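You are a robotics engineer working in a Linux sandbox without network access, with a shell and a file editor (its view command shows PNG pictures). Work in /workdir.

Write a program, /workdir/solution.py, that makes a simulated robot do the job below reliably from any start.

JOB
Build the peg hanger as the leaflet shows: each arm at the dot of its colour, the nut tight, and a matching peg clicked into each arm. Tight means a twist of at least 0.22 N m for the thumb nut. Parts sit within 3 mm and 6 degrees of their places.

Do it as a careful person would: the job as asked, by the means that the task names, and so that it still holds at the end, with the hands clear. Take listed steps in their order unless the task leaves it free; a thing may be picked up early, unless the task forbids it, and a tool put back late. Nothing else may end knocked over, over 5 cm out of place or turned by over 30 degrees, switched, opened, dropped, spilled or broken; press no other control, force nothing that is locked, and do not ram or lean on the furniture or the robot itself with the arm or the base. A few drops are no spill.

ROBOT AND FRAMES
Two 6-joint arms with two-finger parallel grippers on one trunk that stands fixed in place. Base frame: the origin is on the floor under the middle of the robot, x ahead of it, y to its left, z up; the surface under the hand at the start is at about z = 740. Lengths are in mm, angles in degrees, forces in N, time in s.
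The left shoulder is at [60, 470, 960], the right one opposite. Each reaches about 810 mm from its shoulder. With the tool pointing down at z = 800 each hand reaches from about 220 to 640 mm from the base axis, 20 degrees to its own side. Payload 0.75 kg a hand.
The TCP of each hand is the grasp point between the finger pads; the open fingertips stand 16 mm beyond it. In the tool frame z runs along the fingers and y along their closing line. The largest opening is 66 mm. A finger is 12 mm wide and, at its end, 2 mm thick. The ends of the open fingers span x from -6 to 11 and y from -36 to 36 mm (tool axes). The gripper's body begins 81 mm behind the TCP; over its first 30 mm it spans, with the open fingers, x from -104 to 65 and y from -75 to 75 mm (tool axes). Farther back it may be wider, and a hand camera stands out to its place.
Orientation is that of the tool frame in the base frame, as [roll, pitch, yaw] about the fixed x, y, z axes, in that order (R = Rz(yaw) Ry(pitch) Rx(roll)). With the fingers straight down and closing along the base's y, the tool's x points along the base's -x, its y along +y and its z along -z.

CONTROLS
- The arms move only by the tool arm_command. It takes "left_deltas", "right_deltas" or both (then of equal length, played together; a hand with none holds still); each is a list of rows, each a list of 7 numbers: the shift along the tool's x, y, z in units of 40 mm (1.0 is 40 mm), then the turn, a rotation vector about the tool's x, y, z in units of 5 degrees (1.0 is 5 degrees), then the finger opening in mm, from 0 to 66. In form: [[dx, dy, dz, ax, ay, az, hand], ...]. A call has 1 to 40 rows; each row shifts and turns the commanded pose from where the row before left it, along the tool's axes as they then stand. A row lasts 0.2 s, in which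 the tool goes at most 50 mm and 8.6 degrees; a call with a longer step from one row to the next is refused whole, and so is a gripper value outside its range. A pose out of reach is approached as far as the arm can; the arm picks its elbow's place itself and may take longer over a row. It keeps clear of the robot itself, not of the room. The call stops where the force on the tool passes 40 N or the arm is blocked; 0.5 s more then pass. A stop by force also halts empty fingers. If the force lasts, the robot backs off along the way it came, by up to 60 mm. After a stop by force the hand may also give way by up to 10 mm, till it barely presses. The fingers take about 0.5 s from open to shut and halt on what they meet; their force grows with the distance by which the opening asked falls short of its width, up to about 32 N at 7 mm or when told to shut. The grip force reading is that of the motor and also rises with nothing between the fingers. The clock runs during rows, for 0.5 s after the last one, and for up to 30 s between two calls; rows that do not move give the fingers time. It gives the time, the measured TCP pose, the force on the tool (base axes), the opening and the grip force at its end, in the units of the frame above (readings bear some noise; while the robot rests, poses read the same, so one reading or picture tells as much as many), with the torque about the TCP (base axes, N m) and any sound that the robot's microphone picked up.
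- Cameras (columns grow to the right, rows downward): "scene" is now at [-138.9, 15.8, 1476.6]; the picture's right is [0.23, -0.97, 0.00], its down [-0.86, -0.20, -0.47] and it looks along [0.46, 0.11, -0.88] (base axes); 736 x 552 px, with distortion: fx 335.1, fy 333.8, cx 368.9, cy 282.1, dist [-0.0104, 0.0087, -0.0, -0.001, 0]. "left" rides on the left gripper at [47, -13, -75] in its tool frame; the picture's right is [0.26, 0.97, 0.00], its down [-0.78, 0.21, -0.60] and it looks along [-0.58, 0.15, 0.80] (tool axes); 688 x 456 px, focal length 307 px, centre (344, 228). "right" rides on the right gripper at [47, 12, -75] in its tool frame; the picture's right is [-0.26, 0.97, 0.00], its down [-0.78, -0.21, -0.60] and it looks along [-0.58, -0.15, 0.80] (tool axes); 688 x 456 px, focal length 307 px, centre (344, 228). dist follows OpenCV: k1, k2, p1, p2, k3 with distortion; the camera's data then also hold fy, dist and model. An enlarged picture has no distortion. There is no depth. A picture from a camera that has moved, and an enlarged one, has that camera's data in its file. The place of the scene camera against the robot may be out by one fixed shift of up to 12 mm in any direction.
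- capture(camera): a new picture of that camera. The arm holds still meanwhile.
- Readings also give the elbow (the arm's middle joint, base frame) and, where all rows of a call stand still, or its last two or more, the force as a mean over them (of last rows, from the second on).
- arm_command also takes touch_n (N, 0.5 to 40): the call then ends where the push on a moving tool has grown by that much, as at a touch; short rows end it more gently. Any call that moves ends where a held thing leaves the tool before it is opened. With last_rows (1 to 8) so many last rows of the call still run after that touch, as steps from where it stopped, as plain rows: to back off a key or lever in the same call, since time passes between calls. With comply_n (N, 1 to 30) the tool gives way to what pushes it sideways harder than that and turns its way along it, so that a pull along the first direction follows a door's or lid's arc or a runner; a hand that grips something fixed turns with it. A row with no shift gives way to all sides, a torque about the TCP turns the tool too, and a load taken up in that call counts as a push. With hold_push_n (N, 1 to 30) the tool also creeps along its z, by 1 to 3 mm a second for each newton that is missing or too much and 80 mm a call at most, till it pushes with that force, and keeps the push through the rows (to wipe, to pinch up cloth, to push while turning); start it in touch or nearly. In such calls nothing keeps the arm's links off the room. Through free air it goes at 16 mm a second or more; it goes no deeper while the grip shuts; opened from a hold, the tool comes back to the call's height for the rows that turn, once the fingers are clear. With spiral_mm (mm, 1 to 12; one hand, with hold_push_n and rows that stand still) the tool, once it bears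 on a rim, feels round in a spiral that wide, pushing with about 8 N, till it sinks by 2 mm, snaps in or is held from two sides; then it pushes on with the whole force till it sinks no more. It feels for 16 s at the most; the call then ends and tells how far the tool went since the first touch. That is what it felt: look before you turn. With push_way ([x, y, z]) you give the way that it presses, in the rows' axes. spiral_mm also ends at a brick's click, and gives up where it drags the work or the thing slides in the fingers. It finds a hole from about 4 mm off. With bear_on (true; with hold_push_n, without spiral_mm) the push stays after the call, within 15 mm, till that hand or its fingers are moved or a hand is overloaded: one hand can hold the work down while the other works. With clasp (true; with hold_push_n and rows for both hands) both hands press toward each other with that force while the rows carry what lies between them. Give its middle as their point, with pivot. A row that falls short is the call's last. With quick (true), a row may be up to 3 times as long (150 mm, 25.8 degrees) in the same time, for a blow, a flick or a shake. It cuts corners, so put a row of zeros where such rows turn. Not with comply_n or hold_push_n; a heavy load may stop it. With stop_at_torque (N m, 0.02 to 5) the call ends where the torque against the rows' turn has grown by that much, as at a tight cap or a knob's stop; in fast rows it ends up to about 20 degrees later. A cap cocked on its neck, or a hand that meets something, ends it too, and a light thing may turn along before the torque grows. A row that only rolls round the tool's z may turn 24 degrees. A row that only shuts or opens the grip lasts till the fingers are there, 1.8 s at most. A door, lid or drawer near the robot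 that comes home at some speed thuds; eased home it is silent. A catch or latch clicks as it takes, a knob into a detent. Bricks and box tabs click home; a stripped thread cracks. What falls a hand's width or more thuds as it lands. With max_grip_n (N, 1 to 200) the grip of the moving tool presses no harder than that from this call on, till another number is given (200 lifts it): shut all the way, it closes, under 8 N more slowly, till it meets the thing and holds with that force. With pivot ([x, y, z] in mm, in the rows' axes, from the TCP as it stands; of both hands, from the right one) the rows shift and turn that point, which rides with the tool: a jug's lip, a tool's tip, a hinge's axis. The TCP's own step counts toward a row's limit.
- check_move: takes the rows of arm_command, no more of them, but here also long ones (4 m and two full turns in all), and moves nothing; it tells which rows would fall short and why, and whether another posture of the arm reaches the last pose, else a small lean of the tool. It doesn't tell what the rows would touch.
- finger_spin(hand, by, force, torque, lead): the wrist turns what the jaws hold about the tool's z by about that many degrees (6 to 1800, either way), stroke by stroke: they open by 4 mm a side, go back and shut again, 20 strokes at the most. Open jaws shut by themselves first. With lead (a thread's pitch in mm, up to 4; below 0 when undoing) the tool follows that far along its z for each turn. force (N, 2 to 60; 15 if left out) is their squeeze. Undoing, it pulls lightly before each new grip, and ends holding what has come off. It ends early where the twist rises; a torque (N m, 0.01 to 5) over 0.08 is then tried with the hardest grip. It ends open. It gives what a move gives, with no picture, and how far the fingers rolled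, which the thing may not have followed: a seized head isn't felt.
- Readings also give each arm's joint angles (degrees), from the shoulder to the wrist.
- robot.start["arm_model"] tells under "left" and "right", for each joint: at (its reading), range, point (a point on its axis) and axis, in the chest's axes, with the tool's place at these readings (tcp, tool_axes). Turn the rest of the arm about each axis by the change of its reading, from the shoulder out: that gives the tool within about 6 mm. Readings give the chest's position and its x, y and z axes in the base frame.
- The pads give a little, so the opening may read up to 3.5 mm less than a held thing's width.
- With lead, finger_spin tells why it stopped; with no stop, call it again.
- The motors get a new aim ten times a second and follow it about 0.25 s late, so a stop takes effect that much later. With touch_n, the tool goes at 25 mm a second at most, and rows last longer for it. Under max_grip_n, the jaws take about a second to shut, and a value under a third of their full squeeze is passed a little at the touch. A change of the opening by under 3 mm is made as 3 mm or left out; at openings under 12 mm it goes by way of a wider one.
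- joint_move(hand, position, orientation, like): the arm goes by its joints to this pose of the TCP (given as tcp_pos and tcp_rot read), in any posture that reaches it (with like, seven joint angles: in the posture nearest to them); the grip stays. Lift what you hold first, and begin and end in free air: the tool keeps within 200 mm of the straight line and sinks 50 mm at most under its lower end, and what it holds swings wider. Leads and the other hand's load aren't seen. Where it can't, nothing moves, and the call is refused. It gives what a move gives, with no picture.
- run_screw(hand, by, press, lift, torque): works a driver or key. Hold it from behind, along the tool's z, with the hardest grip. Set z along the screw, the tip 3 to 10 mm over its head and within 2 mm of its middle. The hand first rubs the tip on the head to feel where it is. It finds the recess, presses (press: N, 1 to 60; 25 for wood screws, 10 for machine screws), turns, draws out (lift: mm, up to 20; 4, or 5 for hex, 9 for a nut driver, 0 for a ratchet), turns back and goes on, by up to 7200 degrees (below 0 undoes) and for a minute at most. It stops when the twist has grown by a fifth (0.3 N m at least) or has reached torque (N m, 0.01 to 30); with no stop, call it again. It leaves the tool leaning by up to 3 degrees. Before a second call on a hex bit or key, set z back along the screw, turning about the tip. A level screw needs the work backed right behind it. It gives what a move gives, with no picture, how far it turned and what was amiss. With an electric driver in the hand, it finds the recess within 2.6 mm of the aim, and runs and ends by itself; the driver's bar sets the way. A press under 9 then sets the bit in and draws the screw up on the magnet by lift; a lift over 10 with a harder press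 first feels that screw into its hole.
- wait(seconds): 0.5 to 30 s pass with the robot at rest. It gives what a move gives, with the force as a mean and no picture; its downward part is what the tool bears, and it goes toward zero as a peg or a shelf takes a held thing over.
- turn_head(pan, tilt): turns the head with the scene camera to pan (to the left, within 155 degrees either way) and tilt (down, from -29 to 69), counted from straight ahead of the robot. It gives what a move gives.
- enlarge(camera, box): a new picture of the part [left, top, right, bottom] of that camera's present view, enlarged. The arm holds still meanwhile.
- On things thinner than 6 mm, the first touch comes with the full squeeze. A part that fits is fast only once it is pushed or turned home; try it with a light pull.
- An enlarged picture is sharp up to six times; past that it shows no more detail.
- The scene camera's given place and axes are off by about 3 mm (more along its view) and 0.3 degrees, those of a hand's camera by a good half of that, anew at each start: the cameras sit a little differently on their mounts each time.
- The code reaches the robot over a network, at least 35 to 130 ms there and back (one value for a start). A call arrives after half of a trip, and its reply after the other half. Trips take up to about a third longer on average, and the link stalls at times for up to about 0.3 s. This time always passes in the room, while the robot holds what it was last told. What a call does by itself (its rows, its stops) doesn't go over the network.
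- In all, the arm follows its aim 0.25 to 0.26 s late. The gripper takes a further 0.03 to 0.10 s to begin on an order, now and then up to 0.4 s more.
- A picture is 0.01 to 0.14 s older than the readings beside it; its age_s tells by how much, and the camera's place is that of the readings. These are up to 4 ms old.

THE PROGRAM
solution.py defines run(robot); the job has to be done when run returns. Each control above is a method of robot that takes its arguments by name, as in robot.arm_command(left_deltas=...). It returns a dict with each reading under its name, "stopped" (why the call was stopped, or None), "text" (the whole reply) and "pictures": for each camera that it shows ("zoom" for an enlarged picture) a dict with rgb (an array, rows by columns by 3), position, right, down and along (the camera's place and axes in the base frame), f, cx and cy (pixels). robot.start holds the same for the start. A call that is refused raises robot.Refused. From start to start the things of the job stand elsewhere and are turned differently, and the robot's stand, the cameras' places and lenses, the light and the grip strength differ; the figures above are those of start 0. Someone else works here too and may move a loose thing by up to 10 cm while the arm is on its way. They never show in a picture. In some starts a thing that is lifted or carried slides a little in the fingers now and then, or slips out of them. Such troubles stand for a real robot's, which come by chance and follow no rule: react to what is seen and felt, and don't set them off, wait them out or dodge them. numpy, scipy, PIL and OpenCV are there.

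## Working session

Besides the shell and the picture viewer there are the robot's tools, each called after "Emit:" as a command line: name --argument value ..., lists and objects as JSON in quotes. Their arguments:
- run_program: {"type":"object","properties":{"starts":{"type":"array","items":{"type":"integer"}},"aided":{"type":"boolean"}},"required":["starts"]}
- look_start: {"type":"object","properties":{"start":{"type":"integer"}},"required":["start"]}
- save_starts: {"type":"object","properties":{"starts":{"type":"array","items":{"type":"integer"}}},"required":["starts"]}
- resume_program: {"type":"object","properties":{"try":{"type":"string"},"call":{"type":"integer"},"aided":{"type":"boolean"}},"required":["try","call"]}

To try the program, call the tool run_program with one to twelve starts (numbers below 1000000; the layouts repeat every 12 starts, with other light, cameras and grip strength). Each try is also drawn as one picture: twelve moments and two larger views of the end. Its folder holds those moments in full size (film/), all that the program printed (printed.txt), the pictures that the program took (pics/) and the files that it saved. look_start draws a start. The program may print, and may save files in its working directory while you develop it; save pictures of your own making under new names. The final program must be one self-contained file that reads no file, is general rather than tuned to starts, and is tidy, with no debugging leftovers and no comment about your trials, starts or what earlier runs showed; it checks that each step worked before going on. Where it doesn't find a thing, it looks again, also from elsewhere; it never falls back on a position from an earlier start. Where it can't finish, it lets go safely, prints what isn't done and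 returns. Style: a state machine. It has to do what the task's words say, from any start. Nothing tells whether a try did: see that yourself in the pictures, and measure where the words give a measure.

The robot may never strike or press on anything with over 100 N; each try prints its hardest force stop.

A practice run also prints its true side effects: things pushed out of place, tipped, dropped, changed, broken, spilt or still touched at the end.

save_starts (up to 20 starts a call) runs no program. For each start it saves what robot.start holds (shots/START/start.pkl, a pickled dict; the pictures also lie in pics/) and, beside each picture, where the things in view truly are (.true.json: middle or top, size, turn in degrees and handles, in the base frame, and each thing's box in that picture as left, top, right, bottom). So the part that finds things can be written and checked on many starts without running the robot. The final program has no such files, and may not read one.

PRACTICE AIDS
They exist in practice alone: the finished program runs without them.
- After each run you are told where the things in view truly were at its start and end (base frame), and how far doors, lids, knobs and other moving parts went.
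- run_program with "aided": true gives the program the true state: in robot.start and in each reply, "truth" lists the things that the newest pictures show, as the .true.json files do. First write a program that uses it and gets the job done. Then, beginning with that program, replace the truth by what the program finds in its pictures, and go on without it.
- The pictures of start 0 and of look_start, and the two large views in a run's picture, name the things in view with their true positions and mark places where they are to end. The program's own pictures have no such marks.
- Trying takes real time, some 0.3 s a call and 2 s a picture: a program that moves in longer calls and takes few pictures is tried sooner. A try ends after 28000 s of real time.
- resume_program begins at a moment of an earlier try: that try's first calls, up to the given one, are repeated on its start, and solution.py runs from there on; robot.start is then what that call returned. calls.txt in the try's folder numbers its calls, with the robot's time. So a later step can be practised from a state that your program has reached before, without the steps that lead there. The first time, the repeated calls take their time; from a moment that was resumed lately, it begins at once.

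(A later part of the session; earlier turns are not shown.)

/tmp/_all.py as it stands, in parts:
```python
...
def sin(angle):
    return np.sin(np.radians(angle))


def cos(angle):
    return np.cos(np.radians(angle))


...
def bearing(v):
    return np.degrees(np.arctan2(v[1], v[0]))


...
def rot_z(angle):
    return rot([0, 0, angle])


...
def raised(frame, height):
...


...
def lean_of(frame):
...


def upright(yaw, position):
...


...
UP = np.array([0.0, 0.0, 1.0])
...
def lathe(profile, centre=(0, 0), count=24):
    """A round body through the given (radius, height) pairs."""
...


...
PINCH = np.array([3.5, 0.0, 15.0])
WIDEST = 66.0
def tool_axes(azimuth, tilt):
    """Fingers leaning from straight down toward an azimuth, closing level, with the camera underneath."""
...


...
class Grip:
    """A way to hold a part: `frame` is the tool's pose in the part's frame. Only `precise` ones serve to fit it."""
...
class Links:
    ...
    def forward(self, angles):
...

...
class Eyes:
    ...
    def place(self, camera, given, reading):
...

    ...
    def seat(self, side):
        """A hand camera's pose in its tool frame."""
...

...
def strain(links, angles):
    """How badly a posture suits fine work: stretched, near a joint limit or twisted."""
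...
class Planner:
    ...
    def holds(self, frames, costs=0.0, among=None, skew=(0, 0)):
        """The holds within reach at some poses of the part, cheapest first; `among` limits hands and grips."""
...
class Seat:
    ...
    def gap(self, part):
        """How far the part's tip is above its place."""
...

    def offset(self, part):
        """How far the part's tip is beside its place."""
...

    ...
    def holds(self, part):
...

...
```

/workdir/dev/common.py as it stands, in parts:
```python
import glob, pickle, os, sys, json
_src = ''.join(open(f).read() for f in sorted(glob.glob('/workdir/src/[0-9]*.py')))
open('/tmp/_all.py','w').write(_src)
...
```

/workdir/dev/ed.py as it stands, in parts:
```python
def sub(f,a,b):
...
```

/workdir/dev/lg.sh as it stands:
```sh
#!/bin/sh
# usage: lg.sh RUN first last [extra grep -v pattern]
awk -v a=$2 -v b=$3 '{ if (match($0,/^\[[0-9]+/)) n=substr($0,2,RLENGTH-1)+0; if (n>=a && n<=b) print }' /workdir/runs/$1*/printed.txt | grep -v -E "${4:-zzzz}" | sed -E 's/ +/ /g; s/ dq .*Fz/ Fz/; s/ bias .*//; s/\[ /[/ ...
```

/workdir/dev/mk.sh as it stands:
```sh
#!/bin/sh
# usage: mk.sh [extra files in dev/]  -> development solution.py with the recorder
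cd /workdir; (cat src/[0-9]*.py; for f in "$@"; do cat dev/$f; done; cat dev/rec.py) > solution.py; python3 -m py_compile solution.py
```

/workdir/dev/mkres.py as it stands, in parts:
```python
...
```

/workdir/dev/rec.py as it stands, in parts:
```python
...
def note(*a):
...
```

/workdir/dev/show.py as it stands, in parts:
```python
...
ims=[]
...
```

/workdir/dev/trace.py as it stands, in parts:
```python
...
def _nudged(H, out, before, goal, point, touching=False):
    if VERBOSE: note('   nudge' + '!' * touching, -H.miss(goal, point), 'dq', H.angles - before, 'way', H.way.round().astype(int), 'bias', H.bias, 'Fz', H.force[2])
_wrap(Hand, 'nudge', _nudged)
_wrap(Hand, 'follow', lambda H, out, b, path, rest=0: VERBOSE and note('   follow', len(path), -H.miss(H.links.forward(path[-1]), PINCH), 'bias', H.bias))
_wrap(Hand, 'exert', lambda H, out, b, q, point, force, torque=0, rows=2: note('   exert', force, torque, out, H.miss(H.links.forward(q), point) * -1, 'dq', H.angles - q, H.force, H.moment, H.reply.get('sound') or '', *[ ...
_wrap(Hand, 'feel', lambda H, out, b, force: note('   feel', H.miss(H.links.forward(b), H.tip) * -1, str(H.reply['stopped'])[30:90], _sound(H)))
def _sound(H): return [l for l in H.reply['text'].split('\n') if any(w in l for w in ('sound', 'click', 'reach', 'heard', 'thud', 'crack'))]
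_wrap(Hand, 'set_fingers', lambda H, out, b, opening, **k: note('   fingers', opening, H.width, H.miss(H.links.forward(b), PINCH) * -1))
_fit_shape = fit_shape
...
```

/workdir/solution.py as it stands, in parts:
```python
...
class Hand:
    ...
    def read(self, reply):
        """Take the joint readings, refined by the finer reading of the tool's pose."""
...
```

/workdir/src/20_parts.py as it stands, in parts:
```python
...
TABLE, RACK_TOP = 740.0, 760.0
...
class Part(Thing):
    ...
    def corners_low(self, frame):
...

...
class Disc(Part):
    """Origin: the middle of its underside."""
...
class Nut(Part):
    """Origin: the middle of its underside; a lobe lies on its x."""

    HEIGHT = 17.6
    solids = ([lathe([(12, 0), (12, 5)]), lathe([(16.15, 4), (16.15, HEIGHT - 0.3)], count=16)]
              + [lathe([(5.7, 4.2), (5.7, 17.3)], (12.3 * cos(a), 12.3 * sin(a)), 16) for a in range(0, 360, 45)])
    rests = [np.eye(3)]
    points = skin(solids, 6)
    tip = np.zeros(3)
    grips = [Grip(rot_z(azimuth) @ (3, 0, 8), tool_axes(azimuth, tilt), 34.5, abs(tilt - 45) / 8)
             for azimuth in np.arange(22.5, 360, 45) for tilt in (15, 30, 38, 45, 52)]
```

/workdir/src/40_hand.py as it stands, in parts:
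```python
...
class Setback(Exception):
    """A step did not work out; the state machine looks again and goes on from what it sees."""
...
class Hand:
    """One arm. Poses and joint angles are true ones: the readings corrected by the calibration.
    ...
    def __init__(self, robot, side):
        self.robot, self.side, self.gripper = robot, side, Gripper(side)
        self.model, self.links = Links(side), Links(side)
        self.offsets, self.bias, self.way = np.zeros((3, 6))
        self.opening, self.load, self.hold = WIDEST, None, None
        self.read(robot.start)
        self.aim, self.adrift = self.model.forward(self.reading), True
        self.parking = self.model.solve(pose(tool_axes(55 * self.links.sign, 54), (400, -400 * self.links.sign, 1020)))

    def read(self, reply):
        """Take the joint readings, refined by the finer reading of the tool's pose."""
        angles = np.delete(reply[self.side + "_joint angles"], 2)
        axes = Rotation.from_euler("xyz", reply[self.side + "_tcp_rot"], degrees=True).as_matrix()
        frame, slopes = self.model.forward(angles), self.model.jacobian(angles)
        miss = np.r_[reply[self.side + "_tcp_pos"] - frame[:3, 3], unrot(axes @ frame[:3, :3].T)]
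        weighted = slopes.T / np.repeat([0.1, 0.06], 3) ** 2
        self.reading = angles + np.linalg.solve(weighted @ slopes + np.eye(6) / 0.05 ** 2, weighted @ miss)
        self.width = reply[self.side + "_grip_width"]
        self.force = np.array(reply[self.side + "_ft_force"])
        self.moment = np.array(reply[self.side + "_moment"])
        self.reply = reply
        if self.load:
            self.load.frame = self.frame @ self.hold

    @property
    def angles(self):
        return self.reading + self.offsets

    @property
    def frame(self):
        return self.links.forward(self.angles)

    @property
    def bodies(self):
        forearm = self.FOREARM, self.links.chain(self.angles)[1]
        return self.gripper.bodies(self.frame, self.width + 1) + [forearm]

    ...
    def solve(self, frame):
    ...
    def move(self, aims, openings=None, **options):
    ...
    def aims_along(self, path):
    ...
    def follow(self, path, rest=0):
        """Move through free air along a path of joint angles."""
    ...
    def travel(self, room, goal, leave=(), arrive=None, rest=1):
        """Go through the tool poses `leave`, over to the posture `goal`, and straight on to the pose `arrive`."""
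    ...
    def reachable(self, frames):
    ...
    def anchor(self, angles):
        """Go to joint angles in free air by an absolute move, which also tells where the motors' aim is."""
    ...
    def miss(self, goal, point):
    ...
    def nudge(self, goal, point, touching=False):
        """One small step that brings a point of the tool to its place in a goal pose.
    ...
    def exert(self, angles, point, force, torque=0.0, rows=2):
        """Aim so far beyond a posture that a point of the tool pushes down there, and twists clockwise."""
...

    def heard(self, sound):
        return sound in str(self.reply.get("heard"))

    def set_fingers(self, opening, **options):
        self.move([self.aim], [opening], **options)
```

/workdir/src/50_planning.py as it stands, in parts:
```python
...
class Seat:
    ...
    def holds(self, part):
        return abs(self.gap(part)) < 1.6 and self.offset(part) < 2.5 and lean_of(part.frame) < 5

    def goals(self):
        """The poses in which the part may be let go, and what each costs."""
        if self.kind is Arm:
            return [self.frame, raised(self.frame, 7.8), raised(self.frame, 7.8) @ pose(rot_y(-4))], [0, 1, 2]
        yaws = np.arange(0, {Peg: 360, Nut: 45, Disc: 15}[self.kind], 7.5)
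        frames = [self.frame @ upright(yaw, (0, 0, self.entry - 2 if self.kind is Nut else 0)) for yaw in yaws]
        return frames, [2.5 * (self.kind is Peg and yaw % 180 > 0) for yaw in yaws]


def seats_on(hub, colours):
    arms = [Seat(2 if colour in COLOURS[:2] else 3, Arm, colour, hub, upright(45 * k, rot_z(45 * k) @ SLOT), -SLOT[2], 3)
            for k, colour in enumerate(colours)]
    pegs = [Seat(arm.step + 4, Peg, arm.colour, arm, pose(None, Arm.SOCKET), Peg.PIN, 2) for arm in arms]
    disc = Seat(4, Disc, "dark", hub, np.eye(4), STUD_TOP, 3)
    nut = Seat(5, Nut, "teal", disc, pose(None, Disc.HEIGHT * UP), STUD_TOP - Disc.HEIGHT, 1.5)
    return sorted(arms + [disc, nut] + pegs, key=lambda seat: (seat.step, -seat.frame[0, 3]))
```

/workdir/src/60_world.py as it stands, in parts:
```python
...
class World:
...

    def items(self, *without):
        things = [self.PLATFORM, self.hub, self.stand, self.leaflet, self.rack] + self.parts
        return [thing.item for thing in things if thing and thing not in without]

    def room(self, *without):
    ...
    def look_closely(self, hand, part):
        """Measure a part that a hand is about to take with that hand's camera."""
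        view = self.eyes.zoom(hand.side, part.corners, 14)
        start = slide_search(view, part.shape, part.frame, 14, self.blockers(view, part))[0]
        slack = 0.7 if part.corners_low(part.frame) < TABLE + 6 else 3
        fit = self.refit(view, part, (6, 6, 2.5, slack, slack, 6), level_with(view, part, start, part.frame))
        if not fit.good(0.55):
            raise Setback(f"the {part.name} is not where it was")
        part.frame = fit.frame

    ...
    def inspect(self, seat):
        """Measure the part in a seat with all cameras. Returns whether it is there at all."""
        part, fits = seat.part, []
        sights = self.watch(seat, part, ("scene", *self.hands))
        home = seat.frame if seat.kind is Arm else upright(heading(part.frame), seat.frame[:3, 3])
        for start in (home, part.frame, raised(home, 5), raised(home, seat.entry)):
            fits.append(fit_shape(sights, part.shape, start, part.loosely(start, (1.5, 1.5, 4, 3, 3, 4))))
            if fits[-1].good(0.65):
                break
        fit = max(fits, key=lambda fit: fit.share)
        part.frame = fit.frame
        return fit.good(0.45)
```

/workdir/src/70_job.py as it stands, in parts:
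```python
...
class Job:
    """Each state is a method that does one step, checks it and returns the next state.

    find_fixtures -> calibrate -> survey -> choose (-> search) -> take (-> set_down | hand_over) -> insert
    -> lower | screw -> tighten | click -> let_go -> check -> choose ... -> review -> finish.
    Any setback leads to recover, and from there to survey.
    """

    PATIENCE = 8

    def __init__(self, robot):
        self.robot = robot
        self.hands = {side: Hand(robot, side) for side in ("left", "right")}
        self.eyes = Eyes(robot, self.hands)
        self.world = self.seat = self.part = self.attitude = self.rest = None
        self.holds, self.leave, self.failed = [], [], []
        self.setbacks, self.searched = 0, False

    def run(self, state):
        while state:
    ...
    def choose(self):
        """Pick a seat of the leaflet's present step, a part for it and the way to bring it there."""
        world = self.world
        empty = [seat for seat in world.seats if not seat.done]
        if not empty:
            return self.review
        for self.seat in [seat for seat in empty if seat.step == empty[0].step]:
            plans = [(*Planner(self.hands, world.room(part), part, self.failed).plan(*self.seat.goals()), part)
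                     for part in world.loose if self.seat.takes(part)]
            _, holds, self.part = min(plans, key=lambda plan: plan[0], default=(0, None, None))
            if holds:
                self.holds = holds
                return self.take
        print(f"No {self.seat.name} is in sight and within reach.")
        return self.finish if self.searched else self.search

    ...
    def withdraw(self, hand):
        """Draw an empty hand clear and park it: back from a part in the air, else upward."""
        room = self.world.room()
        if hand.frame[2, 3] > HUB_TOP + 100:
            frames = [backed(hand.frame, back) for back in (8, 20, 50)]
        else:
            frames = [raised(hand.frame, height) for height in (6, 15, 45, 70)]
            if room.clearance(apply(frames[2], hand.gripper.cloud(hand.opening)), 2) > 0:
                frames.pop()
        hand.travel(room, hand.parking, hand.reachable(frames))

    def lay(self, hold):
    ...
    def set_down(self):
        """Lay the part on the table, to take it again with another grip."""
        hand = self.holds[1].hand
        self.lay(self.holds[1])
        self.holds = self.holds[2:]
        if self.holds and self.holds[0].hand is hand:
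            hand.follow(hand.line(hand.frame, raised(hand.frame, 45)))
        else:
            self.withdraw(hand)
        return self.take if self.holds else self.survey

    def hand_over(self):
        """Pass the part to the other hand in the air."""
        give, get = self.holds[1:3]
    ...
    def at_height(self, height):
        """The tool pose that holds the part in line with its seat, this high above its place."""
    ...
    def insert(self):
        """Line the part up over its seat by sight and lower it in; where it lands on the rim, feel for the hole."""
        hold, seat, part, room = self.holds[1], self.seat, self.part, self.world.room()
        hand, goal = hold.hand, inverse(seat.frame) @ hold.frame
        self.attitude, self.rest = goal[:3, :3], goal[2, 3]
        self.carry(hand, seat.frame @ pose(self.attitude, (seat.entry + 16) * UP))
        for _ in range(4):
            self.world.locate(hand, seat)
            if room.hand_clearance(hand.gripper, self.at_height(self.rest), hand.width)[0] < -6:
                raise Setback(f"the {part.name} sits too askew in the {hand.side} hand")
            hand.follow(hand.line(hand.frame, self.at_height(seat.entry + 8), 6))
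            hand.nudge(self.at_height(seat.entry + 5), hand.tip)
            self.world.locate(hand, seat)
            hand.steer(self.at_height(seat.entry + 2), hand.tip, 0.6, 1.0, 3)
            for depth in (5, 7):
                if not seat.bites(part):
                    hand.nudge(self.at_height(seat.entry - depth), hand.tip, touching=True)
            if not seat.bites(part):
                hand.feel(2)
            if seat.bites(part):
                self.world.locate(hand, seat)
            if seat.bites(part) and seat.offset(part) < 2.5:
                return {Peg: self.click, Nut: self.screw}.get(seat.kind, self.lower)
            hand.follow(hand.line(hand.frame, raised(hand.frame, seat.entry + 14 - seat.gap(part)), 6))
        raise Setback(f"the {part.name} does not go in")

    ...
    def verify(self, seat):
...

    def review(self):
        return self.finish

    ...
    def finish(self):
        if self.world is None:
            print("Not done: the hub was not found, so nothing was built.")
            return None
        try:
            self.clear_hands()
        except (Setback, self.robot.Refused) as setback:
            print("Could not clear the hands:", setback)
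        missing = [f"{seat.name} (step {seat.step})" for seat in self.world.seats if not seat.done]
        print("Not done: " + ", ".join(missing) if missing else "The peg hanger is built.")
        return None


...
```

```bash
cd /workdir/dev; python3 - <<'E'
from ed import sub
sub('20_parts.py','''    HEIGHT = 17.6
    solids = ([lathe([(12, 0), (12, 5)]), lathe([(16.15, 4), (16.15, HEIGHT - 0.3)], count=16)]
              + [lathe([(5.7, 4.2), (5.7, 17.3)], (12.3 * cos(a), 12.3 * sin(a)), 16) for a in range(0, 360, 45)])''','''    THREAD, PITCH = 9.4, 1.5
    solids = ([lathe([(12, 0), (12, 5)]), lathe([(16.15, 4.4), (16.15, 17.8)], count=16)]
              + [lathe([(5.7, 4.6), (5.7, 17.8)], (12.3 * cos(a), 12.3 * sin(a)), 16) for a in range(0, 360, 45)])''')
sub('20_parts.py','''    """Origin: the middle of its underside; a lobe lies on its x."""''','''    """Origin: the middle of its underside; a lobe lies on its x. It drops over the stud to `THREAD` above its place."""''')
sub('20_parts.py','''    grips = [Grip(rot_z(azimuth) @ (3, 0, 8), tool_axes(azimuth, tilt), 34.5, abs(tilt - 45) / 8)''','''    grips = [Grip(rot_z(azimuth) @ (2, 0, 9), tool_axes(azimuth, tilt), 35.5, abs(tilt - 38) / 20)''')
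sub('60_world.py','''        return abs(self.gap(part)) < 1.6 and self.offset(part) < 2.5 and lean_of(part.frame) < 5''','''        highest = Nut.THREAD + 2.5 if self.kind is Nut else 1.6
        return -2 < self.gap(part) < highest and self.offset(part) < 2.5 and lean_of(part.frame) < 5''')
sub('60_world.py','''(0, 0, self.entry - 2 if self.kind is Nut else 0)) for yaw in yaws]''','''Nut.THREAD * (self.kind is Nut) * UP) for yaw in yaws]''')
sub('60_world.py','''STUD_TOP - Disc.HEIGHT, 1.5)''','''STUD_TOP - Disc.HEIGHT, 3)''')
sub('60_world.py','''        slack = 0.7 if part.corners_low(part.frame) < TABLE + 6 else 3''','''        slack = 0.7 if part.corners_low(part.frame) < RACK_TOP else 3''')
sub('60_world.py','''        for start in (home, part.frame, raised(home, 5), raised(home, seat.entry)):''','''        for start in (part.frame if seat.kind is Nut else home, part.frame, raised(home, 5), raised(home, seat.entry)):''')
sub('40_hand.py','''        self.reply = reply
''','''        self.reply = reply
        self.sounds += str(reply.get("heard", ""))
''')
sub('40_hand.py','''        self.opening, self.load, self.hold = WIDEST, None, None''','''        self.opening, self.load, self.hold, self.sounds = WIDEST, None, None, ""''')
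sub('40_hand.py','''    def heard(self, sound):
        return sound in str(self.reply.get("heard"))

''','''    def stroke(self, path, wide, tight):
        """Swing back along a path with open fingers, then grip and swing forward again, all in one go."""
        aims = self.aims_along(path[-2::-1] + path[1:])
        back, forth = aims[:len(path) - 1], aims[len(path) - 1:]
        pause = [raised(self.aim, 0.1), self.aim], [back[-1], raised(back[-1], 0.1), back[-1]]
        self.move(pause[0] + back + pause[1] + forth, [wide] * (len(back) + 3) + [tight] * (len(forth) + 2), quick=True)

''')
sub('70_job.py','''        self.setbacks, self.searched = 0, False

    def run''','''        self.setbacks, self.searched, self.tight = 0, False, False

    def run''')
sub('70_job.py','''        if not empty:
            return self.review
''','''        if world.nut.done and not self.tight:
            return self.screw
        if not empty:
            return self.review
''')
sub('60_world.py','''    def items(self, *without):''','''    @property
    def nut(self):
        return next(seat for seat in self.seats if seat.kind is Nut)

    def items(self, *without):''')
sub('70_job.py','''        hand.travel(room, hand.parking, hand.reachable(frames))
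''','''        hand.travel(room, hand.parking, hand.reachable(frames), rest=0)
        hand.anchor(hand.parking)
''')
sub('70_job.py','''                return {Peg: self.click, Nut: self.screw}.get(seat.kind, self.lower)''','''                return self.click if seat.kind is Peg else self.lower''')
sub('70_job.py','''        self.attitude, self.rest = goal[:3, :3], goal[2, 3]
''','''        self.attitude, self.rest, hand.sounds = goal[:3, :3], goal[2, 3], ""
''')
sub('70_job.py','''        hand = self.holds[1].hand
        for force in (4, 9, 14, 19, 24, 29, 34):
            hand.exert(hand.solve(self.at_height(self.seat.gap(self.part) - 1)), hand.tip, force)
            if hand.heard("click"):
                break
        hand.exert(hand.angles, hand.tip, 0)
        return self.let_go

    def screw(self):
        return None
''','''        hand, seat, part = self.holds[1].hand, self.seat, self.part
        if hand.adrift:
            hand.anchor(hand.angles)
        for force in (5, 10, 15, 20, 25, 30):
            if "snap" in hand.sounds or seat.gap(part) < -3 or seat.offset(part) > 4:
                break
            if hand.exert(hand.solve(self.at_height(seat.gap(part) - 1)), hand.tip, force):
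                raise Setback(f"the {part.name} has slid out of the {hand.side} hand")
        hand.exert(hand.angles, hand.tip, 0)
        return self.let_go
''')
sub('70_job.py','''    def review(self):''','''    # ------------------------------------------------------------ turning the nut

    def swing(self, hand, tilt, count):
        """The tool poses of a stroke that turns the nut clockwise by one lobe."""
        middle = self.world.nut.frame[:3, 3] + max(self.world.nut.gap(self.world.nut.part), 0) * UP
        azimuths = bearing(middle - hand.links.shoulder) + np.linspace(22.5, -22.5, count)
        return np.array([upright(azimuth, middle) @ Grip((1, 0, 10), tool_axes(0, tilt), 0, 0).frame for azimuth in azimuths])

    def screw(self):
        """Run the nut down until it resists, with a grip so light that it slips before the thread can suffer."""
        nut = self.world.nut.part

        def effort(way):
            return strain(way[0].links, way[0].links.solve(self.swing(*way, 5))).max() + abs(way[1] - 38) / 30

        hand, tilt = self.turner = min(itertools.product(self.hands.values(), range(26, 55, 4)), key=effort)
        hand.opening, tool = 54, self.swing(hand, tilt, 2)[-1]
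        hand.travel(self.world.room(), hand.solve(raised(tool, 30)), arrive=tool)
        for stroke in range(int(8 * self.world.nut.gap(nut) / Nut.PITCH) + 8):
            if stroke % 12 == 11:
                hand.set_fingers(54)
                hand.anchor(hand.angles)
            hand.stroke([hand.solve(tool) for tool in self.swing(hand, tilt, 4)], 54, 32.5)
            nut.frame = raised(nut.frame, -Nut.PITCH / 8)
            if hand.moment[2] > 0.3:
                break
        return self.tighten

    def tighten(self):
        """Turn on with the full grip, in small steps, until the wrist feels twice the twist that is asked."""
        (hand, tilt), seat = self.turner, self.world.nut
        path = [hand.solve(tool) for tool in self.swing(hand, tilt, 8)]
        for _ in range(10):
            hand.set_fingers(54)
            hand.follow(path[-2::-1], 1)
            hand.nudge(hand.links.forward(path[0]), PINCH)
            hand.set_fingers(0)
            if hand.width < 30:
                raise Setback(f"the {hand.side} hand missed the nut")
            for aim in hand.aims_along(path[1:]):
                if hand.moment[2] < self.TWIST:
                    hand.move([aim])
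            if hand.moment[2] >= self.TWIST:
                break
        twisted = hand.moment[2] >= self.TWIST
        hand.set_fingers(54)
        self.withdraw(hand)
        self.verify(seat)
        self.tight = twisted and seat.gap(seat.part) < 2.5
        if not self.tight:
            raise Setback("the nut is not tight")
        return self.choose

    def review(self):''')
sub('70_job.py','''    PATIENCE = 8
''','''    PATIENCE = 8
    TWIST = 0.55
''')
sub('70_job.py','''        print("Not done: " + ", ".join(missing) if''','''        missing += ["tightening the nut (step 5)"] * (not self.tight)
        print("Not done: " + ", ".join(missing) if''')
sub('/workdir/dev/trace.py',"H.reply.get('sound') or '', *[l for l in H.reply['text'].split('\\n') if 'sound' in l or 'click' in l or 'reach' in l]))","H.width, H.reply.get('heard') or '', 'SHORT' * ('out of reach' in H.reply['text'])))\n_wrap(Hand, 'stroke', lambda H, out, b, path, *a: note('   stroke', H.width, -H.miss(H.links.forward(path[-1]), PINCH)[:3], H.moment[2], H.reply.get('heard') or ''))")
sub('/workdir/dev/trace.py',"def _sound(H): return [l for l in H.reply['text'].split('\\n') if any(w in l for w in ('sound', 'click', 'reach', 'heard', 'thud', 'crack'))]","def _sound(H): return H.reply.get('heard') or ''")
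sub('/workdir/dev/trace.py',"'bias', H.bias, 'Fz', H.force[2])","'bias', H.bias, 'Fz', H.force[2], H.reply.get('heard') or '')")
sub('/workdir/dev/trace.py',"note('   fingers', opening, H.width, H.miss(H.links.forward(b), PINCH) * -1))","note('   fingers', opening, H.width, H.miss(H.links.forward(b), PINCH) * -1, H.reply.get('heard') or ''))")
E
cat > x9.py <<'E'

Hand.sounds = ''
Job.tight = False
def PATCH(job):
    job.world.nut.done = False
def STOP(job, name):
    return name == 'choose' and sum(s.done for s in job.world.seats) >= 11 or name == 'recover'
E
python3 mkres.py 020_start0 310 choose x9.py; cat rec.py | head -60
```

```text
020_start0 resume with call 310 choose

# ---- development recorder
import pickle as _pickle, time as _time
np.set_printoptions(precision=2, suppress=True, linewidth=200)
LOG = []
class Recorder:
    def __init__(s, robot):
        s.r = robot; s.Refused = robot.Refused; s.start = robot.start; s.calls = [('start', {}, s.pack(robot.start))]; s.t = 0
    def pack(s, rep):
        rep = dict(rep)
        if rep.get('pictures'):
            rep['pictures'] = {k: dict(p, rgb=cv2.imencode('.png', np.ascontiguousarray(p['rgb']))[1]) for k, p in rep['pictures'].items()}
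        return rep
    def __getattr__(s, name):
        def call(**kw):
            try: rep = getattr(s.r, name)(**kw)
            except s.r.Refused as e:
                s.calls.append((name, kw, 'REFUSED ' + str(e))); raise
            s.calls.append((name, kw, s.pack(rep))); s.t = rep.get('time_s', s.t)
            return rep
        return call
def note(*a):
    print('[%d %.0fs]' % (len(REC.calls) - 1, REC.t), *[x.round(2) if isinstance(x, np.ndarray) else round(float(x), 2) if isinstance(x, (float, np.floating)) else x for x in a])
_run = run
def run(robot):
    global REC
    if type(robot).__name__ in ('Replay', 'Fake'):
        REC = robot
        return _run(robot)
    REC = Recorder(robot); t0 = _time.time()
    try: _run(REC)
    finally:
        _pickle.dump(REC.calls, open('calls.pkl', 'wb')); _pickle.dump(LOG, open('log.pkl', 'wb'))
        print('real time', round(_time.time() - t0))Traceback (most recent call last):
  File "<stdin>", line 9, in <module>
  File "/workdir/dev/ed.py", line 3, in sub
    s=open(f).read(); assert s.count(a)==1,(f,s.count(a),a); open(f,'w').write(s.replace(a,b))
                             ^^^^^^^^^^^^^
AssertionError: ('/workdir/src/60_world.py', 0, '        return abs(self.gap(part)) < 1.6 and self.offset(part) < 2.5 and lean_of(part.frame) < 5')
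```

```bash
cd /workdir/dev; cat > ed.py <<'E'
import glob
def sub(*args):
    """sub([path,] old, new): replace the one occurrence, searching all of src unless a path is given"""
    a,b=args[-2:]
    files=[args[0]] if len(args)==3 and '/' in args[0] else glob.glob('/workdir/src/[0-9]*.py')
    hits=[f for f in files for _ in range(open(f).read().count(a))]
    if len(hits)!=1: print('!! FAILED',len(hits),a[:110]); return
    s=open(hits[0]).read(); open(hits[0],'w').write(s.replace(a,b))
E
python3 - <<'E'
from ed import sub
sub('''        return abs(self.gap(part)) < 1.6 and self.offset(part) < 2.5 and lean_of(part.frame) < 5''','''        highest = Nut.THREAD + 2.5 if self.kind is Nut else 1.6
        return -2 < self.gap(part) < highest and self.offset(part) < 2.5 and lean_of(part.frame) < 5''')
sub('''(0, 0, self.entry - 2 if self.kind is Nut else 0)) for yaw in yaws]''','''Nut.THREAD * (self.kind is Nut) * UP) for yaw in yaws]''')
sub('''STUD_TOP - Disc.HEIGHT, 1.5)''','''STUD_TOP - Disc.HEIGHT, 3)''')
sub('''        slack = 0.7 if part.corners_low(part.frame) < TABLE + 6 else 3''','''        slack = 0.7 if part.corners_low(part.frame) < RACK_TOP else 3''')
sub('''        for start in (home, part.frame, raised(home, 5), raised(home, seat.entry)):''','''        for start in (part.frame if seat.kind is Nut else home, part.frame, raised(home, 5), raised(home, seat.entry)):''')
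sub('''        self.reply = reply
''','''        self.reply = reply
        self.sounds += str(reply.get("heard", ""))
''')
sub('''        self.opening, self.load, self.hold = WIDEST, None, None''','''        self.opening, self.load, self.hold, self.sounds = WIDEST, None, None, ""''')
sub('''    def heard(self, sound):
        return sound in str(self.reply.get("heard"))

''','''    def stroke(self, path, wide, tight):
        """Swing back along a path with open fingers, then grip and swing forward again, all in one go."""
        aims = self.aims_along(path[-2::-1] + path[1:])
        back, forth = aims[:len(path) - 1], aims[len(path) - 1:]
        pause = [raised(self.aim, 0.1), self.aim], [back[-1], raised(back[-1], 0.1), back[-1]]
        self.move(pause[0] + back + pause[1] + forth, [wide] * (len(back) + 3) + [tight] * (len(forth) + 2), quick=True)

''')
sub('''        self.setbacks, self.searched = 0, False

    def run''','''        self.setbacks, self.searched, self.tight = 0, False, False

    def run''')
sub('''        if not empty:
            return self.review
''','''        if world.nut.done and not self.tight:
            return self.screw
        if not empty:
            return self.review
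''')
sub('''    def items(self, *without):''','''    @property
    def nut(self):
        return next(seat for seat in self.seats if seat.kind is Nut)

    def items(self, *without):''')
sub('''        hand.travel(room, hand.parking, hand.reachable(frames))
''','''        hand.travel(room, hand.parking, hand.reachable(frames), rest=0)
        hand.anchor(hand.parking)
''')
sub('''                return {Peg: self.click, Nut: self.screw}.get(seat.kind, self.lower)''','''                return self.click if seat.kind is Peg else self.lower''')
sub('''        self.attitude, self.rest = goal[:3, :3], goal[2, 3]
''','''        self.attitude, self.rest, hand.sounds = goal[:3, :3], goal[2, 3], ""
''')
sub('''        hand = self.holds[1].hand
        for force in (4, 9, 14, 19, 24, 29, 34):
            hand.exert(hand.solve(self.at_height(self.seat.gap(self.part) - 1)), hand.tip, force)
            if hand.heard("click"):
                break
        hand.exert(hand.angles, hand.tip, 0)
        return self.let_go

    def screw(self):
        return None
''','''        hand, seat, part = self.holds[1].hand, self.seat, self.part
        if hand.adrift:
            hand.anchor(hand.angles)
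        for force in (5, 10, 15, 20, 25, 30):
            if "snap" in hand.sounds or seat.gap(part) < -3 or seat.offset(part) > 4:
                break
            if hand.exert(hand.solve(self.at_height(seat.gap(part) - 1)), hand.tip, force):
                raise Setback(f"the {part.name} has slid out of the {hand.side} hand")
        hand.exert(hand.angles, hand.tip, 0)
        return self.let_go
''')
sub('''    def review(self):''','''    # ------------------------------------------------------------ turning the nut

    def swing(self, hand, tilt, count):
        """The tool poses of a stroke that turns the nut clockwise by one lobe."""
        middle = self.world.nut.frame[:3, 3] + max(self.world.nut.gap(self.world.nut.part), 0) * UP
        azimuths = bearing(middle - hand.links.shoulder) + np.linspace(22.5, -22.5, count)
        return np.array([upright(azimuth, middle) @ Grip((1, 0, 10), tool_axes(0, tilt), 0, 0).frame for azimuth in azimuths])

    def screw(self):
        """Run the nut down until it resists, with a grip so light that it slips before the thread can suffer."""
        nut = self.world.nut.part

        def effort(way):
            return strain(way[0].links, way[0].links.solve(self.swing(*way, 5))).max() + abs(way[1] - 38) / 30

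        hand, tilt = self.turner = min(itertools.product(self.hands.values(), range(26, 55, 4)), key=effort)
        hand.opening, tool = 54, self.swing(hand, tilt, 2)[-1]
        hand.travel(self.world.room(), hand.solve(raised(tool, 30)), arrive=tool)
        for stroke in range(int(8 * self.world.nut.gap(nut) / Nut.PITCH) + 8):
            if stroke % 12 == 11:
                hand.set_fingers(54)
                hand.anchor(hand.angles)
            hand.stroke([hand.solve(tool) for tool in self.swing(hand, tilt, 4)], 54, 32.5)
            nut.frame = raised(nut.frame, -Nut.PITCH / 8)
            if hand.moment[2] > 0.3:
                break
        return self.tighten

    def tighten(self):
        """Turn on with the full grip, in small steps, until the wrist feels twice the twist that is asked."""
        (hand, tilt), seat = self.turner, self.world.nut
        path = [hand.solve(tool) for tool in self.swing(hand, tilt, 8)]
        for _ in range(10):
            hand.set_fingers(54)
            hand.follow(path[-2::-1], 1)
            hand.nudge(hand.links.forward(path[0]), PINCH)
            hand.set_fingers(0)
            if hand.width < 30:
                raise Setback(f"the {hand.side} hand missed the nut")
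            for aim in hand.aims_along(path[1:]):
                if hand.moment[2] < self.TWIST:
                    hand.move([aim])
            if hand.moment[2] >= self.TWIST:
                break
        twisted = hand.moment[2] >= self.TWIST
        hand.set_fingers(54)
        self.withdraw(hand)
        self.verify(seat)
        self.tight = twisted and seat.gap(seat.part) < 2.5
        if not self.tight:
            raise Setback("the nut is not tight")
        return self.choose

    def review(self):''')
sub('''    PATIENCE = 8
''','''    PATIENCE = 8
    TWIST = 0.55
''')
sub('''        print("Not done: " + ", ".join(missing) if''','''        missing += ["tightening the nut (step 5)"] * (not self.tight)
        print("Not done: " + ", ".join(missing) if''')
T='/workdir/dev/trace.py'
sub(T,"H.reply.get('sound') or '', *[l for l in H.reply['text'].split('\\n') if 'sound' in l or 'click' in l or 'reach' in l]))","H.width, H.reply.get('heard') or '', 'SHORT' * ('out of reach' in H.reply['text'])))\n_wrap(Hand, 'stroke', lambda H, out, b, path, *a: note('   stroke', H.width, -H.miss(H.links.forward(path[-1]), PINCH)[:3], H.moment[2], H.reply.get('heard') or ''))")
sub(T,"def _sound(H): return [l for l in H.reply['text'].split('\\n') if any(w in l for w in ('sound', 'click', 'reach', 'heard', 'thud', 'crack'))]","def _sound(H): return H.reply.get('heard') or ''")
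sub(T,"'bias', H.bias, 'Fz', H.force[2])","'bias', H.bias, 'Fz', H.force[2], H.reply.get('heard') or '')")
sub(T,"note('   fingers', opening, H.width, H.miss(H.links.forward(b), PINCH) * -1))","note('   fingers', opening, H.width, H.miss(H.links.forward(b), PINCH) * -1, H.reply.get('heard') or '', H.moment[2]))")
E
python3 mkres.py 020_start0 310 choose x9.py; python3 -c "import ast;ast.parse(open('/workdir/solution.py').read())"
```

```text
020_start0 resume with call 310 choose
```

Emit:
resume_program --try "020_start0" --call 310

```text
start 0: the program ran to its end; ended at 708 s after 123 calls; force stops 0; side effects: ph peg6 is still touched; picture: runs/026_start0/film.png
truly, at the start (base frame, mm): hanger arm middle [618.0, 296.0, 749.0], turned 5.0 degrees; hanger arm middle [444.0, 181.0, 749.0], turned 179.0 degrees; hanger arm middle [438.0, 443.0, 749.0], turned 150.0 degrees; hanger arm middle [603.0, 351.0, 749.0], turned -8.0 degrees; hanger arm middle [482.0, 236.0, 749.0], turned 18.0 degrees; hanger arm middle [600.0, 480.0, 749.0], turned 94.0 degrees; hanger arm middle [655.0, 192.0, 749.0], turned -72.0 degrees; hanger arm middle [460.0, 314.0, 749.0], turned -4.0 degrees; clamping disc middle [316.0, -251.0, 744.0], turned -135.0 degrees; swivel peg middle [579.0, -193.0, 785.0], turned -82.0 degrees; swivel peg middle [641.0, -233.0, 785.0], turned -82.0 degrees; swivel peg middle [566.0, -98.0, 785.0], turned -82.0 degrees; swivel peg middle [628.0, -138.0, 785.0], turned -82.0 degrees; swivel peg middle [622.0, -90.0, 785.0], turned -82.0 degrees; swivel peg middle [573.0, -145.0, 785.0], turned -82.0 degrees; swivel peg middle [635.0, -186.0, 785.0], turned -82.0 degrees
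truly, at the end (base frame, mm): hanger arm middle [519.0, -26.0, 828.0], turned -91.0 degrees; hanger arm middle [471.0, 106.0, 828.0], turned 129.0 degrees; hanger arm middle [445.0, 52.0, 828.0], turned 179.0 degrees; hanger arm middle [466.0, -3.0, 828.0], turned -135.0 degrees; hanger arm middle [525.0, 124.0, 828.0], turned 84.0 degrees; hanger arm middle [572.0, -5.0, 828.0], turned -46.0 degrees; hanger arm middle [595.0, 47.0, 828.0], turned -2.0 degrees; hanger arm middle [576.0, 99.0, 828.0], turned 41.0 degrees; clamping disc middle [520.0, 49.0, 837.0], turned -45.0 degrees; swivel peg middle [579.0, -193.0, 785.0], turned -83.0 degrees; swivel peg middle [640.0, -233.0, 785.0], turned -83.0 degrees; swivel peg middle [566.0, -98.0, 785.0], turned -83.0 degrees; swivel peg middle [622.0, -91.0, 785.0], turned -83.0 degrees; swivel peg middle [572.0, -145.0, 785.0], turned -83.0 degrees; swivel peg middle [363.0, -7.0, 984.0], turned -31.0 degrees; swivel peg middle [585.0, -241.0, 785.0], turned -83.0 degrees
0.17] dq [ 0.01 -0.01 -0.12 -0.4   0.39  0.39] way [-1  1 -1 -1  1  1] bias [-0.11  0.09 -0.2   0.19  0.14 -0.47] Fz 1.4 
[100 680s]    fingers 0 34.5 [0.33 0.1  0.26 0.14 0.24 0.  ]  -0.08
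[106 685s]    fingers 54 54.0 [-0.42 -0.57 -1.45  0.4  -0.44 -1.24]  -0.1
[107 689s]    follow 14 [-1.4  -1.62 -5.44  0.71  0.55 -0.07] bias [-0.68 -0.12 -0.48  0.62  0.9  -0.27]
[109 690s]    fit s dark 192 0.62 78 [-0.88 -0.02  0.   -0.01 -0.02 -0.01]
[110 690s]    fit l dark 192 0.48 48 [ 0.23 -0.61 -0.07 -0.13  0.04 -0.  ]
[111 690s]    fit r dark 192 0.5 41 [ 0.42  1.21 -0.81  0.06  0.16  0.04]
[111 690s]    fit s+l+r teal 336 0.77 184 [ -0.64  -0.29   1.64  -1.46  -0.84 -13.77]
[111 690s]    inspected True teal nut gap 0.22 off 0.64 turn [ -1.59   0.45 -13.21]
[111 690s] == choose
[111 690s] == take green peg 2 R(0,41 az7 t38 b58) R(0,41 az59 t38 b73) L(0,20 az-120 t69 b63) L(0,20 az-58 t69 b55)
[112 694s]    follow 14 [-1.67 -1.81 -3.15 -0.38  0.62 -0.18] bias [ 0.   -0.15 -0.07 -0.26 -0.52  0.23]
[113 694s]    fit r green 132 0.69 68 [-0.65 -3.82 -1.45 -0.18 -0.08  1.86]
[114 696s]    follow 4 [-1.91  0.25 -0.24 -0.08  0.06  0.12] bias [ 0.    0.26 -0.53  0.2   0.16 -0.19]
[115 697s]    nudge [-1.61  0.3  -0.81  0.02  0.17  0.18] dq [-0.07  0.72 -0.07 -0.11 -0.62  0.2 ] way [-1  1  1 -1 -1  1] bias [-0.09  0.25 -0.46 -0.27 -0.32  0.26] Fz 3.0 
[116 698s]    nudge [ 1.88  0.67  2.01  0.71 -0.71  0.19] dq [-0.21  0.34  0.07 -0.82 -1.47  0.97] way [-1  1  1 -1 -1  1] bias [ 0.03  0.34 -0.53 -0.17  0.42  0.04] Fz 4.0 
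[117 698s]    nudge [ 0.81 -1.05 -0.32  0.17 -0.41  0.06] dq [ 0.03  0.12  0.07 -0.4   0.43  0.22] way [ 1  1  1 -1  1  1] bias [ 0.14  0.31 -0.6   0.07  0.64 -0.12] Fz 2.4 
[118 699s]    nudge [-0.4   0.3  -0.83  0.1  -0.32  0.1 ] dq [ 0.19  0.02  0.02 -0.11  0.14  0.19] way [ 1  1  1 -1  1  1] bias [ 0.14  0.31 -0.6  -0.2   0.66  0.16] Fz 2.4 
[119 700s]    nudge [-1.35 -0.73 -1.75 -0.54 -0.25  0.08] dq [ 0.13  0.02  0.08 -0.75  0.43  0.42] way [ 1  1  1 -1  1  1] bias [ 0.05  0.31 -0.67  0.01  0.24  0.29] Fz 2.7 
[120 701s]    fingers 0 13.8 [-0.38 -0.15 -0.32 -0.07  0.08 -0.02]  -0.14
[120 701s] == hand_over
[121 705s]    follow 15 [ 0.43 -2.74 -3.74 -0.48  0.3   0.  ] bias [ 0.24 -0.04 -0.42 -0.19 -0.12  0.35]
[122 708s]    follow 11 [-1.86  1.55 -5.73  0.75  0.28 -0.07] bias [-0.04 -0.04 -0.74  0.44  0.18  0.09]
[123 708s]    fit l green 132 0.0 0 [0. 0. 0. 0. 0. 0.]
Setback: the green peg is not where it was
[123 708s] == recover
real time 1296
```

```bash
cd /workdir; sh dev/lg.sh 026 0 400 'fit s |fit l |fit r |follow'
```

```text
[0 0s] == choose
[0 0s] == take teal nut 2 R(0,9 az75 t51 b96) R(0,9 az69 t52 b48)
[4 396s] nudge [-0.15 -0.38 -0.7 -0.06 0.09 -0.35] Fz 4.8 
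[5 397s] nudge [-0.25 0.13 0.55 0.15 0.04 -0. ] Fz 4.5 
[6 399s] fingers 0 34.8 [0.3 -0.17 -0.1 -0.07 0.22 0.04] -0.11
[6 399s] == insert
[9 403s] fit s+l teal 336 0.84 81 [-1.59 -1.41 0.55 1.68 0.03 -0.16]
[9 403s] located tip [-4.23 -2.9 33.71] turn [1.51 0.34 -0.22]
[11 406s] nudge [0.11 0.63 0.69 -0.09 -0.17 0.22] Fz 1.6 
[13 406s] fit s+l teal 336 0.89 85 [-0.2 0.18 0.43 0.16 0.51 -0.4 ]
[13 406s] located tip [-0.08 0.79 25.12] turn [0.06 0.34 -0.19]
[14 407s] nudge [0.05 0.72 0.45 -0.18 0.27 -0.05] Fz 1.4 
[15 408s] nudge [0.2 0.6 0.44 -0.23 0.14 0.05] Fz 2.7 
[16 409s] nudge [-0.29 -0.06 -0.48 -0.48 0.22 0.25] Fz 1.3 
[17 410s] nudge! [-0.14 1.35 4.28 -0.14 0.24 0.22] Fz 4.4 
[18 410s] nudge! [-0.21 1.79 6.38 0.02 0.09 0.53] Fz 4.2 
[19 417s] feel [-1.39 -0.91 -8.19 0.44 0.64 -0.04] it sank and bears again, or is held from two sides; the com 
[21 417s] fit s+l teal 336 0.87 91 [0.44 0.12 -0.72 1.1 -0.59 0.07]
[21 417s] located tip [-0.55 1.04 9.46] turn [1.58 0.12 0.58]
[21 417s] == lower
[21 417s] == let_go
[22 418s] fingers 47.5 47.7 [0.02 0.04 -0.2 -0.02 -0.11 -0.01] -0.08
[26 424s] == check
[29 424s] fit s+l+r teal 336 0.77 192 [0.2 0.01 0.18 -1.53 1.29 -0.01]
[29 424s] inspected True teal nut gap 9.44 off 0.93 turn [0.02 1.3 0.53]
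[29 424s] == choose
[29 424s] == screw
[31 432s] stroke 35.4 [-1.46 1.7 -5.46] 0.15 
[32 436s] stroke 34.5 [-0.82 2. -4.6 ] 0.09 
[33 440s] stroke 35.4 [-1.49 1.38 -5.66] 0.08 
[34 444s] stroke 34.5 [-0.95 1.51 -4.52] 0.1 
[35 448s] stroke 35.4 [-1.16 1.74 -4.61] 0.07 
[36 452s] stroke 34.5 [-1.38 1.2 -5.43] 0.09 
[37 456s] stroke 35.4 [-1.49 1.27 -4.94] 0.11 
[38 460s] stroke 34.5 [-0.86 1.99 -5.02] 0.07 
[39 464s] stroke 35.4 [-1.45 0.96 -4.42] 0.13 
[40 468s] stroke 34.5 [-0.42 1.1 -3.82] 0.12 
[41 472s] stroke 35.4 [-1.1 2.36 -3.94] 0.07 
[42 474s] fingers 54 54.3 [-0.4 -0.02 0.03 -0.18 0.31 -0.35] 0.14
[44 478s] stroke 34.5 [-0.37 0.85 -0.58] 0.1 
[45 483s] stroke 35.4 [-0.03 0.7 0.65] 0.17 
[46 487s] stroke 34.5 [-0.52 1.13 -1.08] 0.12 
[47 491s] stroke 35.4 [-1.12 1.64 -1.39] 0.1 
[48 495s] stroke 34.5 [-0.76 -0.06 -0.51] 0.08 
[49 499s] stroke 35.4 [-0.79 0.36 -0.58] 0.07 
[50 503s] stroke 34.5 [-0.6 0.82 -0.74] 0.11 
[51 507s] stroke 35.4 [-0.61 1.43 0.58] 0.11 
[52 511s] stroke 34.5 [-1.48 3.06 -0.59] 0.12 
[53 516s] stroke 35.4 [-0.7 1.4 -0.26] 0.1 
[54 520s] stroke 34.5 [-0.51 1.48 0.47] 0.16 
[55 524s] stroke 35.1 [-1.04 2.05 0.33] 0.11 
[56 526s] fingers 54 54.3 [-0.27 0.02 -0.07 -0.22 0.21 -0.23] 0.11
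[58 530s] stroke 35.1 [-0.94 1.49 -1.2 ] 0.08 
[59 534s] stroke 35.1 [-0.82 1.79 0.28] 0.06 
[60 538s] stroke 35.1 [-0.95 1.4 -1.27] 0.09 
[61 542s] stroke 35.1 [-0.12 0.69 0.27] 0.13 
[62 546s] stroke 34.8 [-1.46 2.29 0.42] 0.09 
[63 550s] stroke 35.1 [-0.3 1.56 -0.14] 0.13 
[64 554s] stroke 35.1 [-0.75 0.96 -0.59] 0.09 
[65 558s] stroke 35.1 [-0.15 0.64 0.33] 0.09 
[66 562s] stroke 34.5 [-1.21 1.81 -0.4 ] 0.1 
[67 566s] stroke 35.4 [-0.82 1.5 0.77] 0.09 
[68 570s] stroke 34.5 [-1.07 2.23 -1.31] 0.12 
[69 574s] stroke 35.4 [-1.29 3. -0.55] 0.1 
[70 576s] fingers 54 54.3 [-0.33 -0.05 0.05 -0.03 0.29 -0.27] 0.16
[72 580s] stroke 34.5 [-0.88 1.14 -0.96] 0.14 
[73 584s] stroke 35.4 [-1. 1.46 -0.45] 0.12 
[74 588s] stroke 34.5 [-1.09 1.08 -0.59] 0.12 
[75 593s] stroke 35.4 [-1.16 1.63 -0.57] 0.11 
[76 597s] stroke 34.5 [-0.8 1.69 -1.63] 0.02 
[77 601s] stroke 35.4 [-1.2 1.68 -0.22] 0.1 
[78 605s] stroke 34.5 [-1.36 2.64 -0.79] 0.13 
[79 609s] stroke 35.4 [-1.53 2.14 -1.45] 0.12 
[80 613s] stroke 34.5 [-1.61 2.14 -1.3 ] 0.13 
[81 617s] stroke 35.4 [-1.14 1.24 -0.33] 0.12 
[82 621s] stroke 34.5 [-1. 1.44 -1.33] 0.08 
[83 626s] stroke 35.4 [-1.61 1.22 -2.11] 0.09 
[84 627s] fingers 54 54.3 [-0.38 -0.06 -0.01 -0.04 0.19 -0.38] 0.11
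[86 631s] stroke 34.5 [-0.43 1.32 -0.58] 0.22 
[87 636s] stroke 34.8 [-2.04 2.42 -0.43] 0.18 
[88 640s] stroke 35.4 [-1.13 0.61 -0.32] 0.16 
[89 645s] stroke 34.8 [-1.09 0.92 -0.48] 0.18 
[90 649s] stroke 35.1 [-0.88 0.39 -0.34] 0.17 
[91 653s] stroke 35.1 [-1.67 1.82 -0.65] 0.23 
[92 658s] stroke 35.4 [-1.65 1.18 -0.64] 0.19 
[93 662s] stroke 35.4 [-0.64 -0.82 -1.65] 0.17 
[94 666s] stroke 35.4 [-0.96 0.61 -0.57] 0.18 
[95 670s] stroke 35.4 [-0.83 -0.06 -1.33] 0.18 
[96 674s] stroke 35.4 [-0.96 0.37 -1.18] 0.12 
[96 674s] == tighten
[97 676s] fingers 54 54.0 [0.05 -0.06 -0.1 -0.12 0.14 -0.42] -0.12
[99 679s] nudge [-0.16 0.27 0.35 -0.05 -0.09 0.17] Fz 1.4 
[100 680s] fingers 0 34.5 [0.33 0.1 0.26 0.14 0.24 0. ] -0.08
[106 685s] fingers 54 54.0 [-0.42 -0.57 -1.45 0.4 -0.44 -1.24] -0.1
[111 690s] fit s+l+r teal 336 0.77 184 [-0.64 -0.29 1.64 -1.46 -0.84 -13.77]
[111 690s] inspected True teal nut gap 0.22 off 0.64 turn [-1.59 0.45 -13.21]
[111 690s] == choose
[111 690s] == take green peg 2 R(0,41 az7 t38 b58) R(0,41 az59 t38 b73) L(0,20 az-120 t69 b63) L(0,20 az-58 t69 b55)
[115 697s] nudge [-1.61 0.3 -0.81 0.02 0.17 0.18] Fz 3.0 
[116 698s] nudge [1.88 0.67 2.01 0.71 -0.71 0.19] Fz 4.0 
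[117 698s] nudge [0.81 -1.05 -0.32 0.17 -0.41 0.06] Fz 2.4 
[118 699s] nudge [-0.4 0.3 -0.83 0.1 -0.32 0.1 ] Fz 2.4 
[119 700s] nudge [-1.35 -0.73 -1.75 -0.54 -0.25 0.08] Fz 2.7 
[120 701s] fingers 0 13.8 [-0.38 -0.15 -0.32 -0.07 0.08 -0.02] -0.14
[120 701s] == hand_over
Setback: the green peg is not where it was
[123 708s] == recover
real time 1296
```

```bash
cd /workdir; for d in runs/010_* runs/020_* runs/018_*; do echo $d $(stat -c %y $d/solution.py | cut -c12-19) $(stat -c %y $d/calls.pkl $d/log.pkl 2>/dev/null| tail -1 | cut -c12-19) $(stat -c %y $d/film.png | cut -c12-19) $(grep 'real time' $d/printed.txt) $(tail -1 $d/calls.txt); done; nproc; ps aux --sort=-%cpu | head -5 | cut -c1-200; cd dev; python3 show.py 026 113 123
```

```text
runs/010_start12 21:35:35 21:35:53 00:00:00 real time 15 7 5.8 s enlarge
runs/010_start13 21:35:35 21:35:52 00:00:00 real time 14 7 5.8 s enlarge
runs/010_start14 21:35:35 21:35:52 00:00:00 real time 15 7 5.6 s enlarge
runs/010_start15 21:36:45 21:37:00 00:00:00 real time 13 7 5.4 s enlarge
runs/010_start16 21:36:45 21:37:00 00:00:00 real time 13 7 5.9 s enlarge
runs/010_start17 21:36:45 21:37:00 00:00:00 real time 13 7 5.3 s enlarge
runs/010_start18 21:36:08 21:36:24 00:00:00 real time 15 7 5.9 s enlarge
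runs/010_start19 21:36:09 21:36:25 00:00:00 real time 15 7 5.8 s enlarge
runs/010_start20 21:36:10 21:36:25 00:00:00 real time 14 7 5.7 s enlarge
runs/010_start21 21:36:44 21:36:58 00:00:00 real time 13 7 5.9 s enlarge
runs/010_start22 21:35:35 21:35:54 00:00:00 real time 16 7 6.2 s enlarge
runs/010_start23 21:36:09 21:36:25 00:00:00 real time 14 7 5.4 s enlarge
runs/020_start0 23:52:18 00:10:56 00:00:00 real time 1117 430 576.8 s arm_command
runs/020_start3 23:52:16 23:55:51 00:00:00 real time 214 71 107.0 s arm_command
runs/018_start0 23:35:18 23:46:45 00:00:00 real time 686 265 394.5 s arm_command
runs/018_start3 23:35:18 23:40:04 00:00:00 real time 285 97 154.6 s arm_command
2
USER       PID %CPU %MEM    VSZ   RSS TTY      STAT START   TIME COMMAND
agent     7452  4.0  0.0   5876  3156 ?        S    01:48   0:00 bash /dev/fd/3
root         1  0.2  0.3  65972 13840 ?        S<Ll Dec30   1:53 /process_api --firecracker-init --addr 0.0.0.0:2024 --max-ws-buffer-size 32768 --block-local-connections --log-vsock-port 5002 --contro
root      7317  0.1  0.0      0     0 ?        I    01:45   0:00 [kdamond.0]
```

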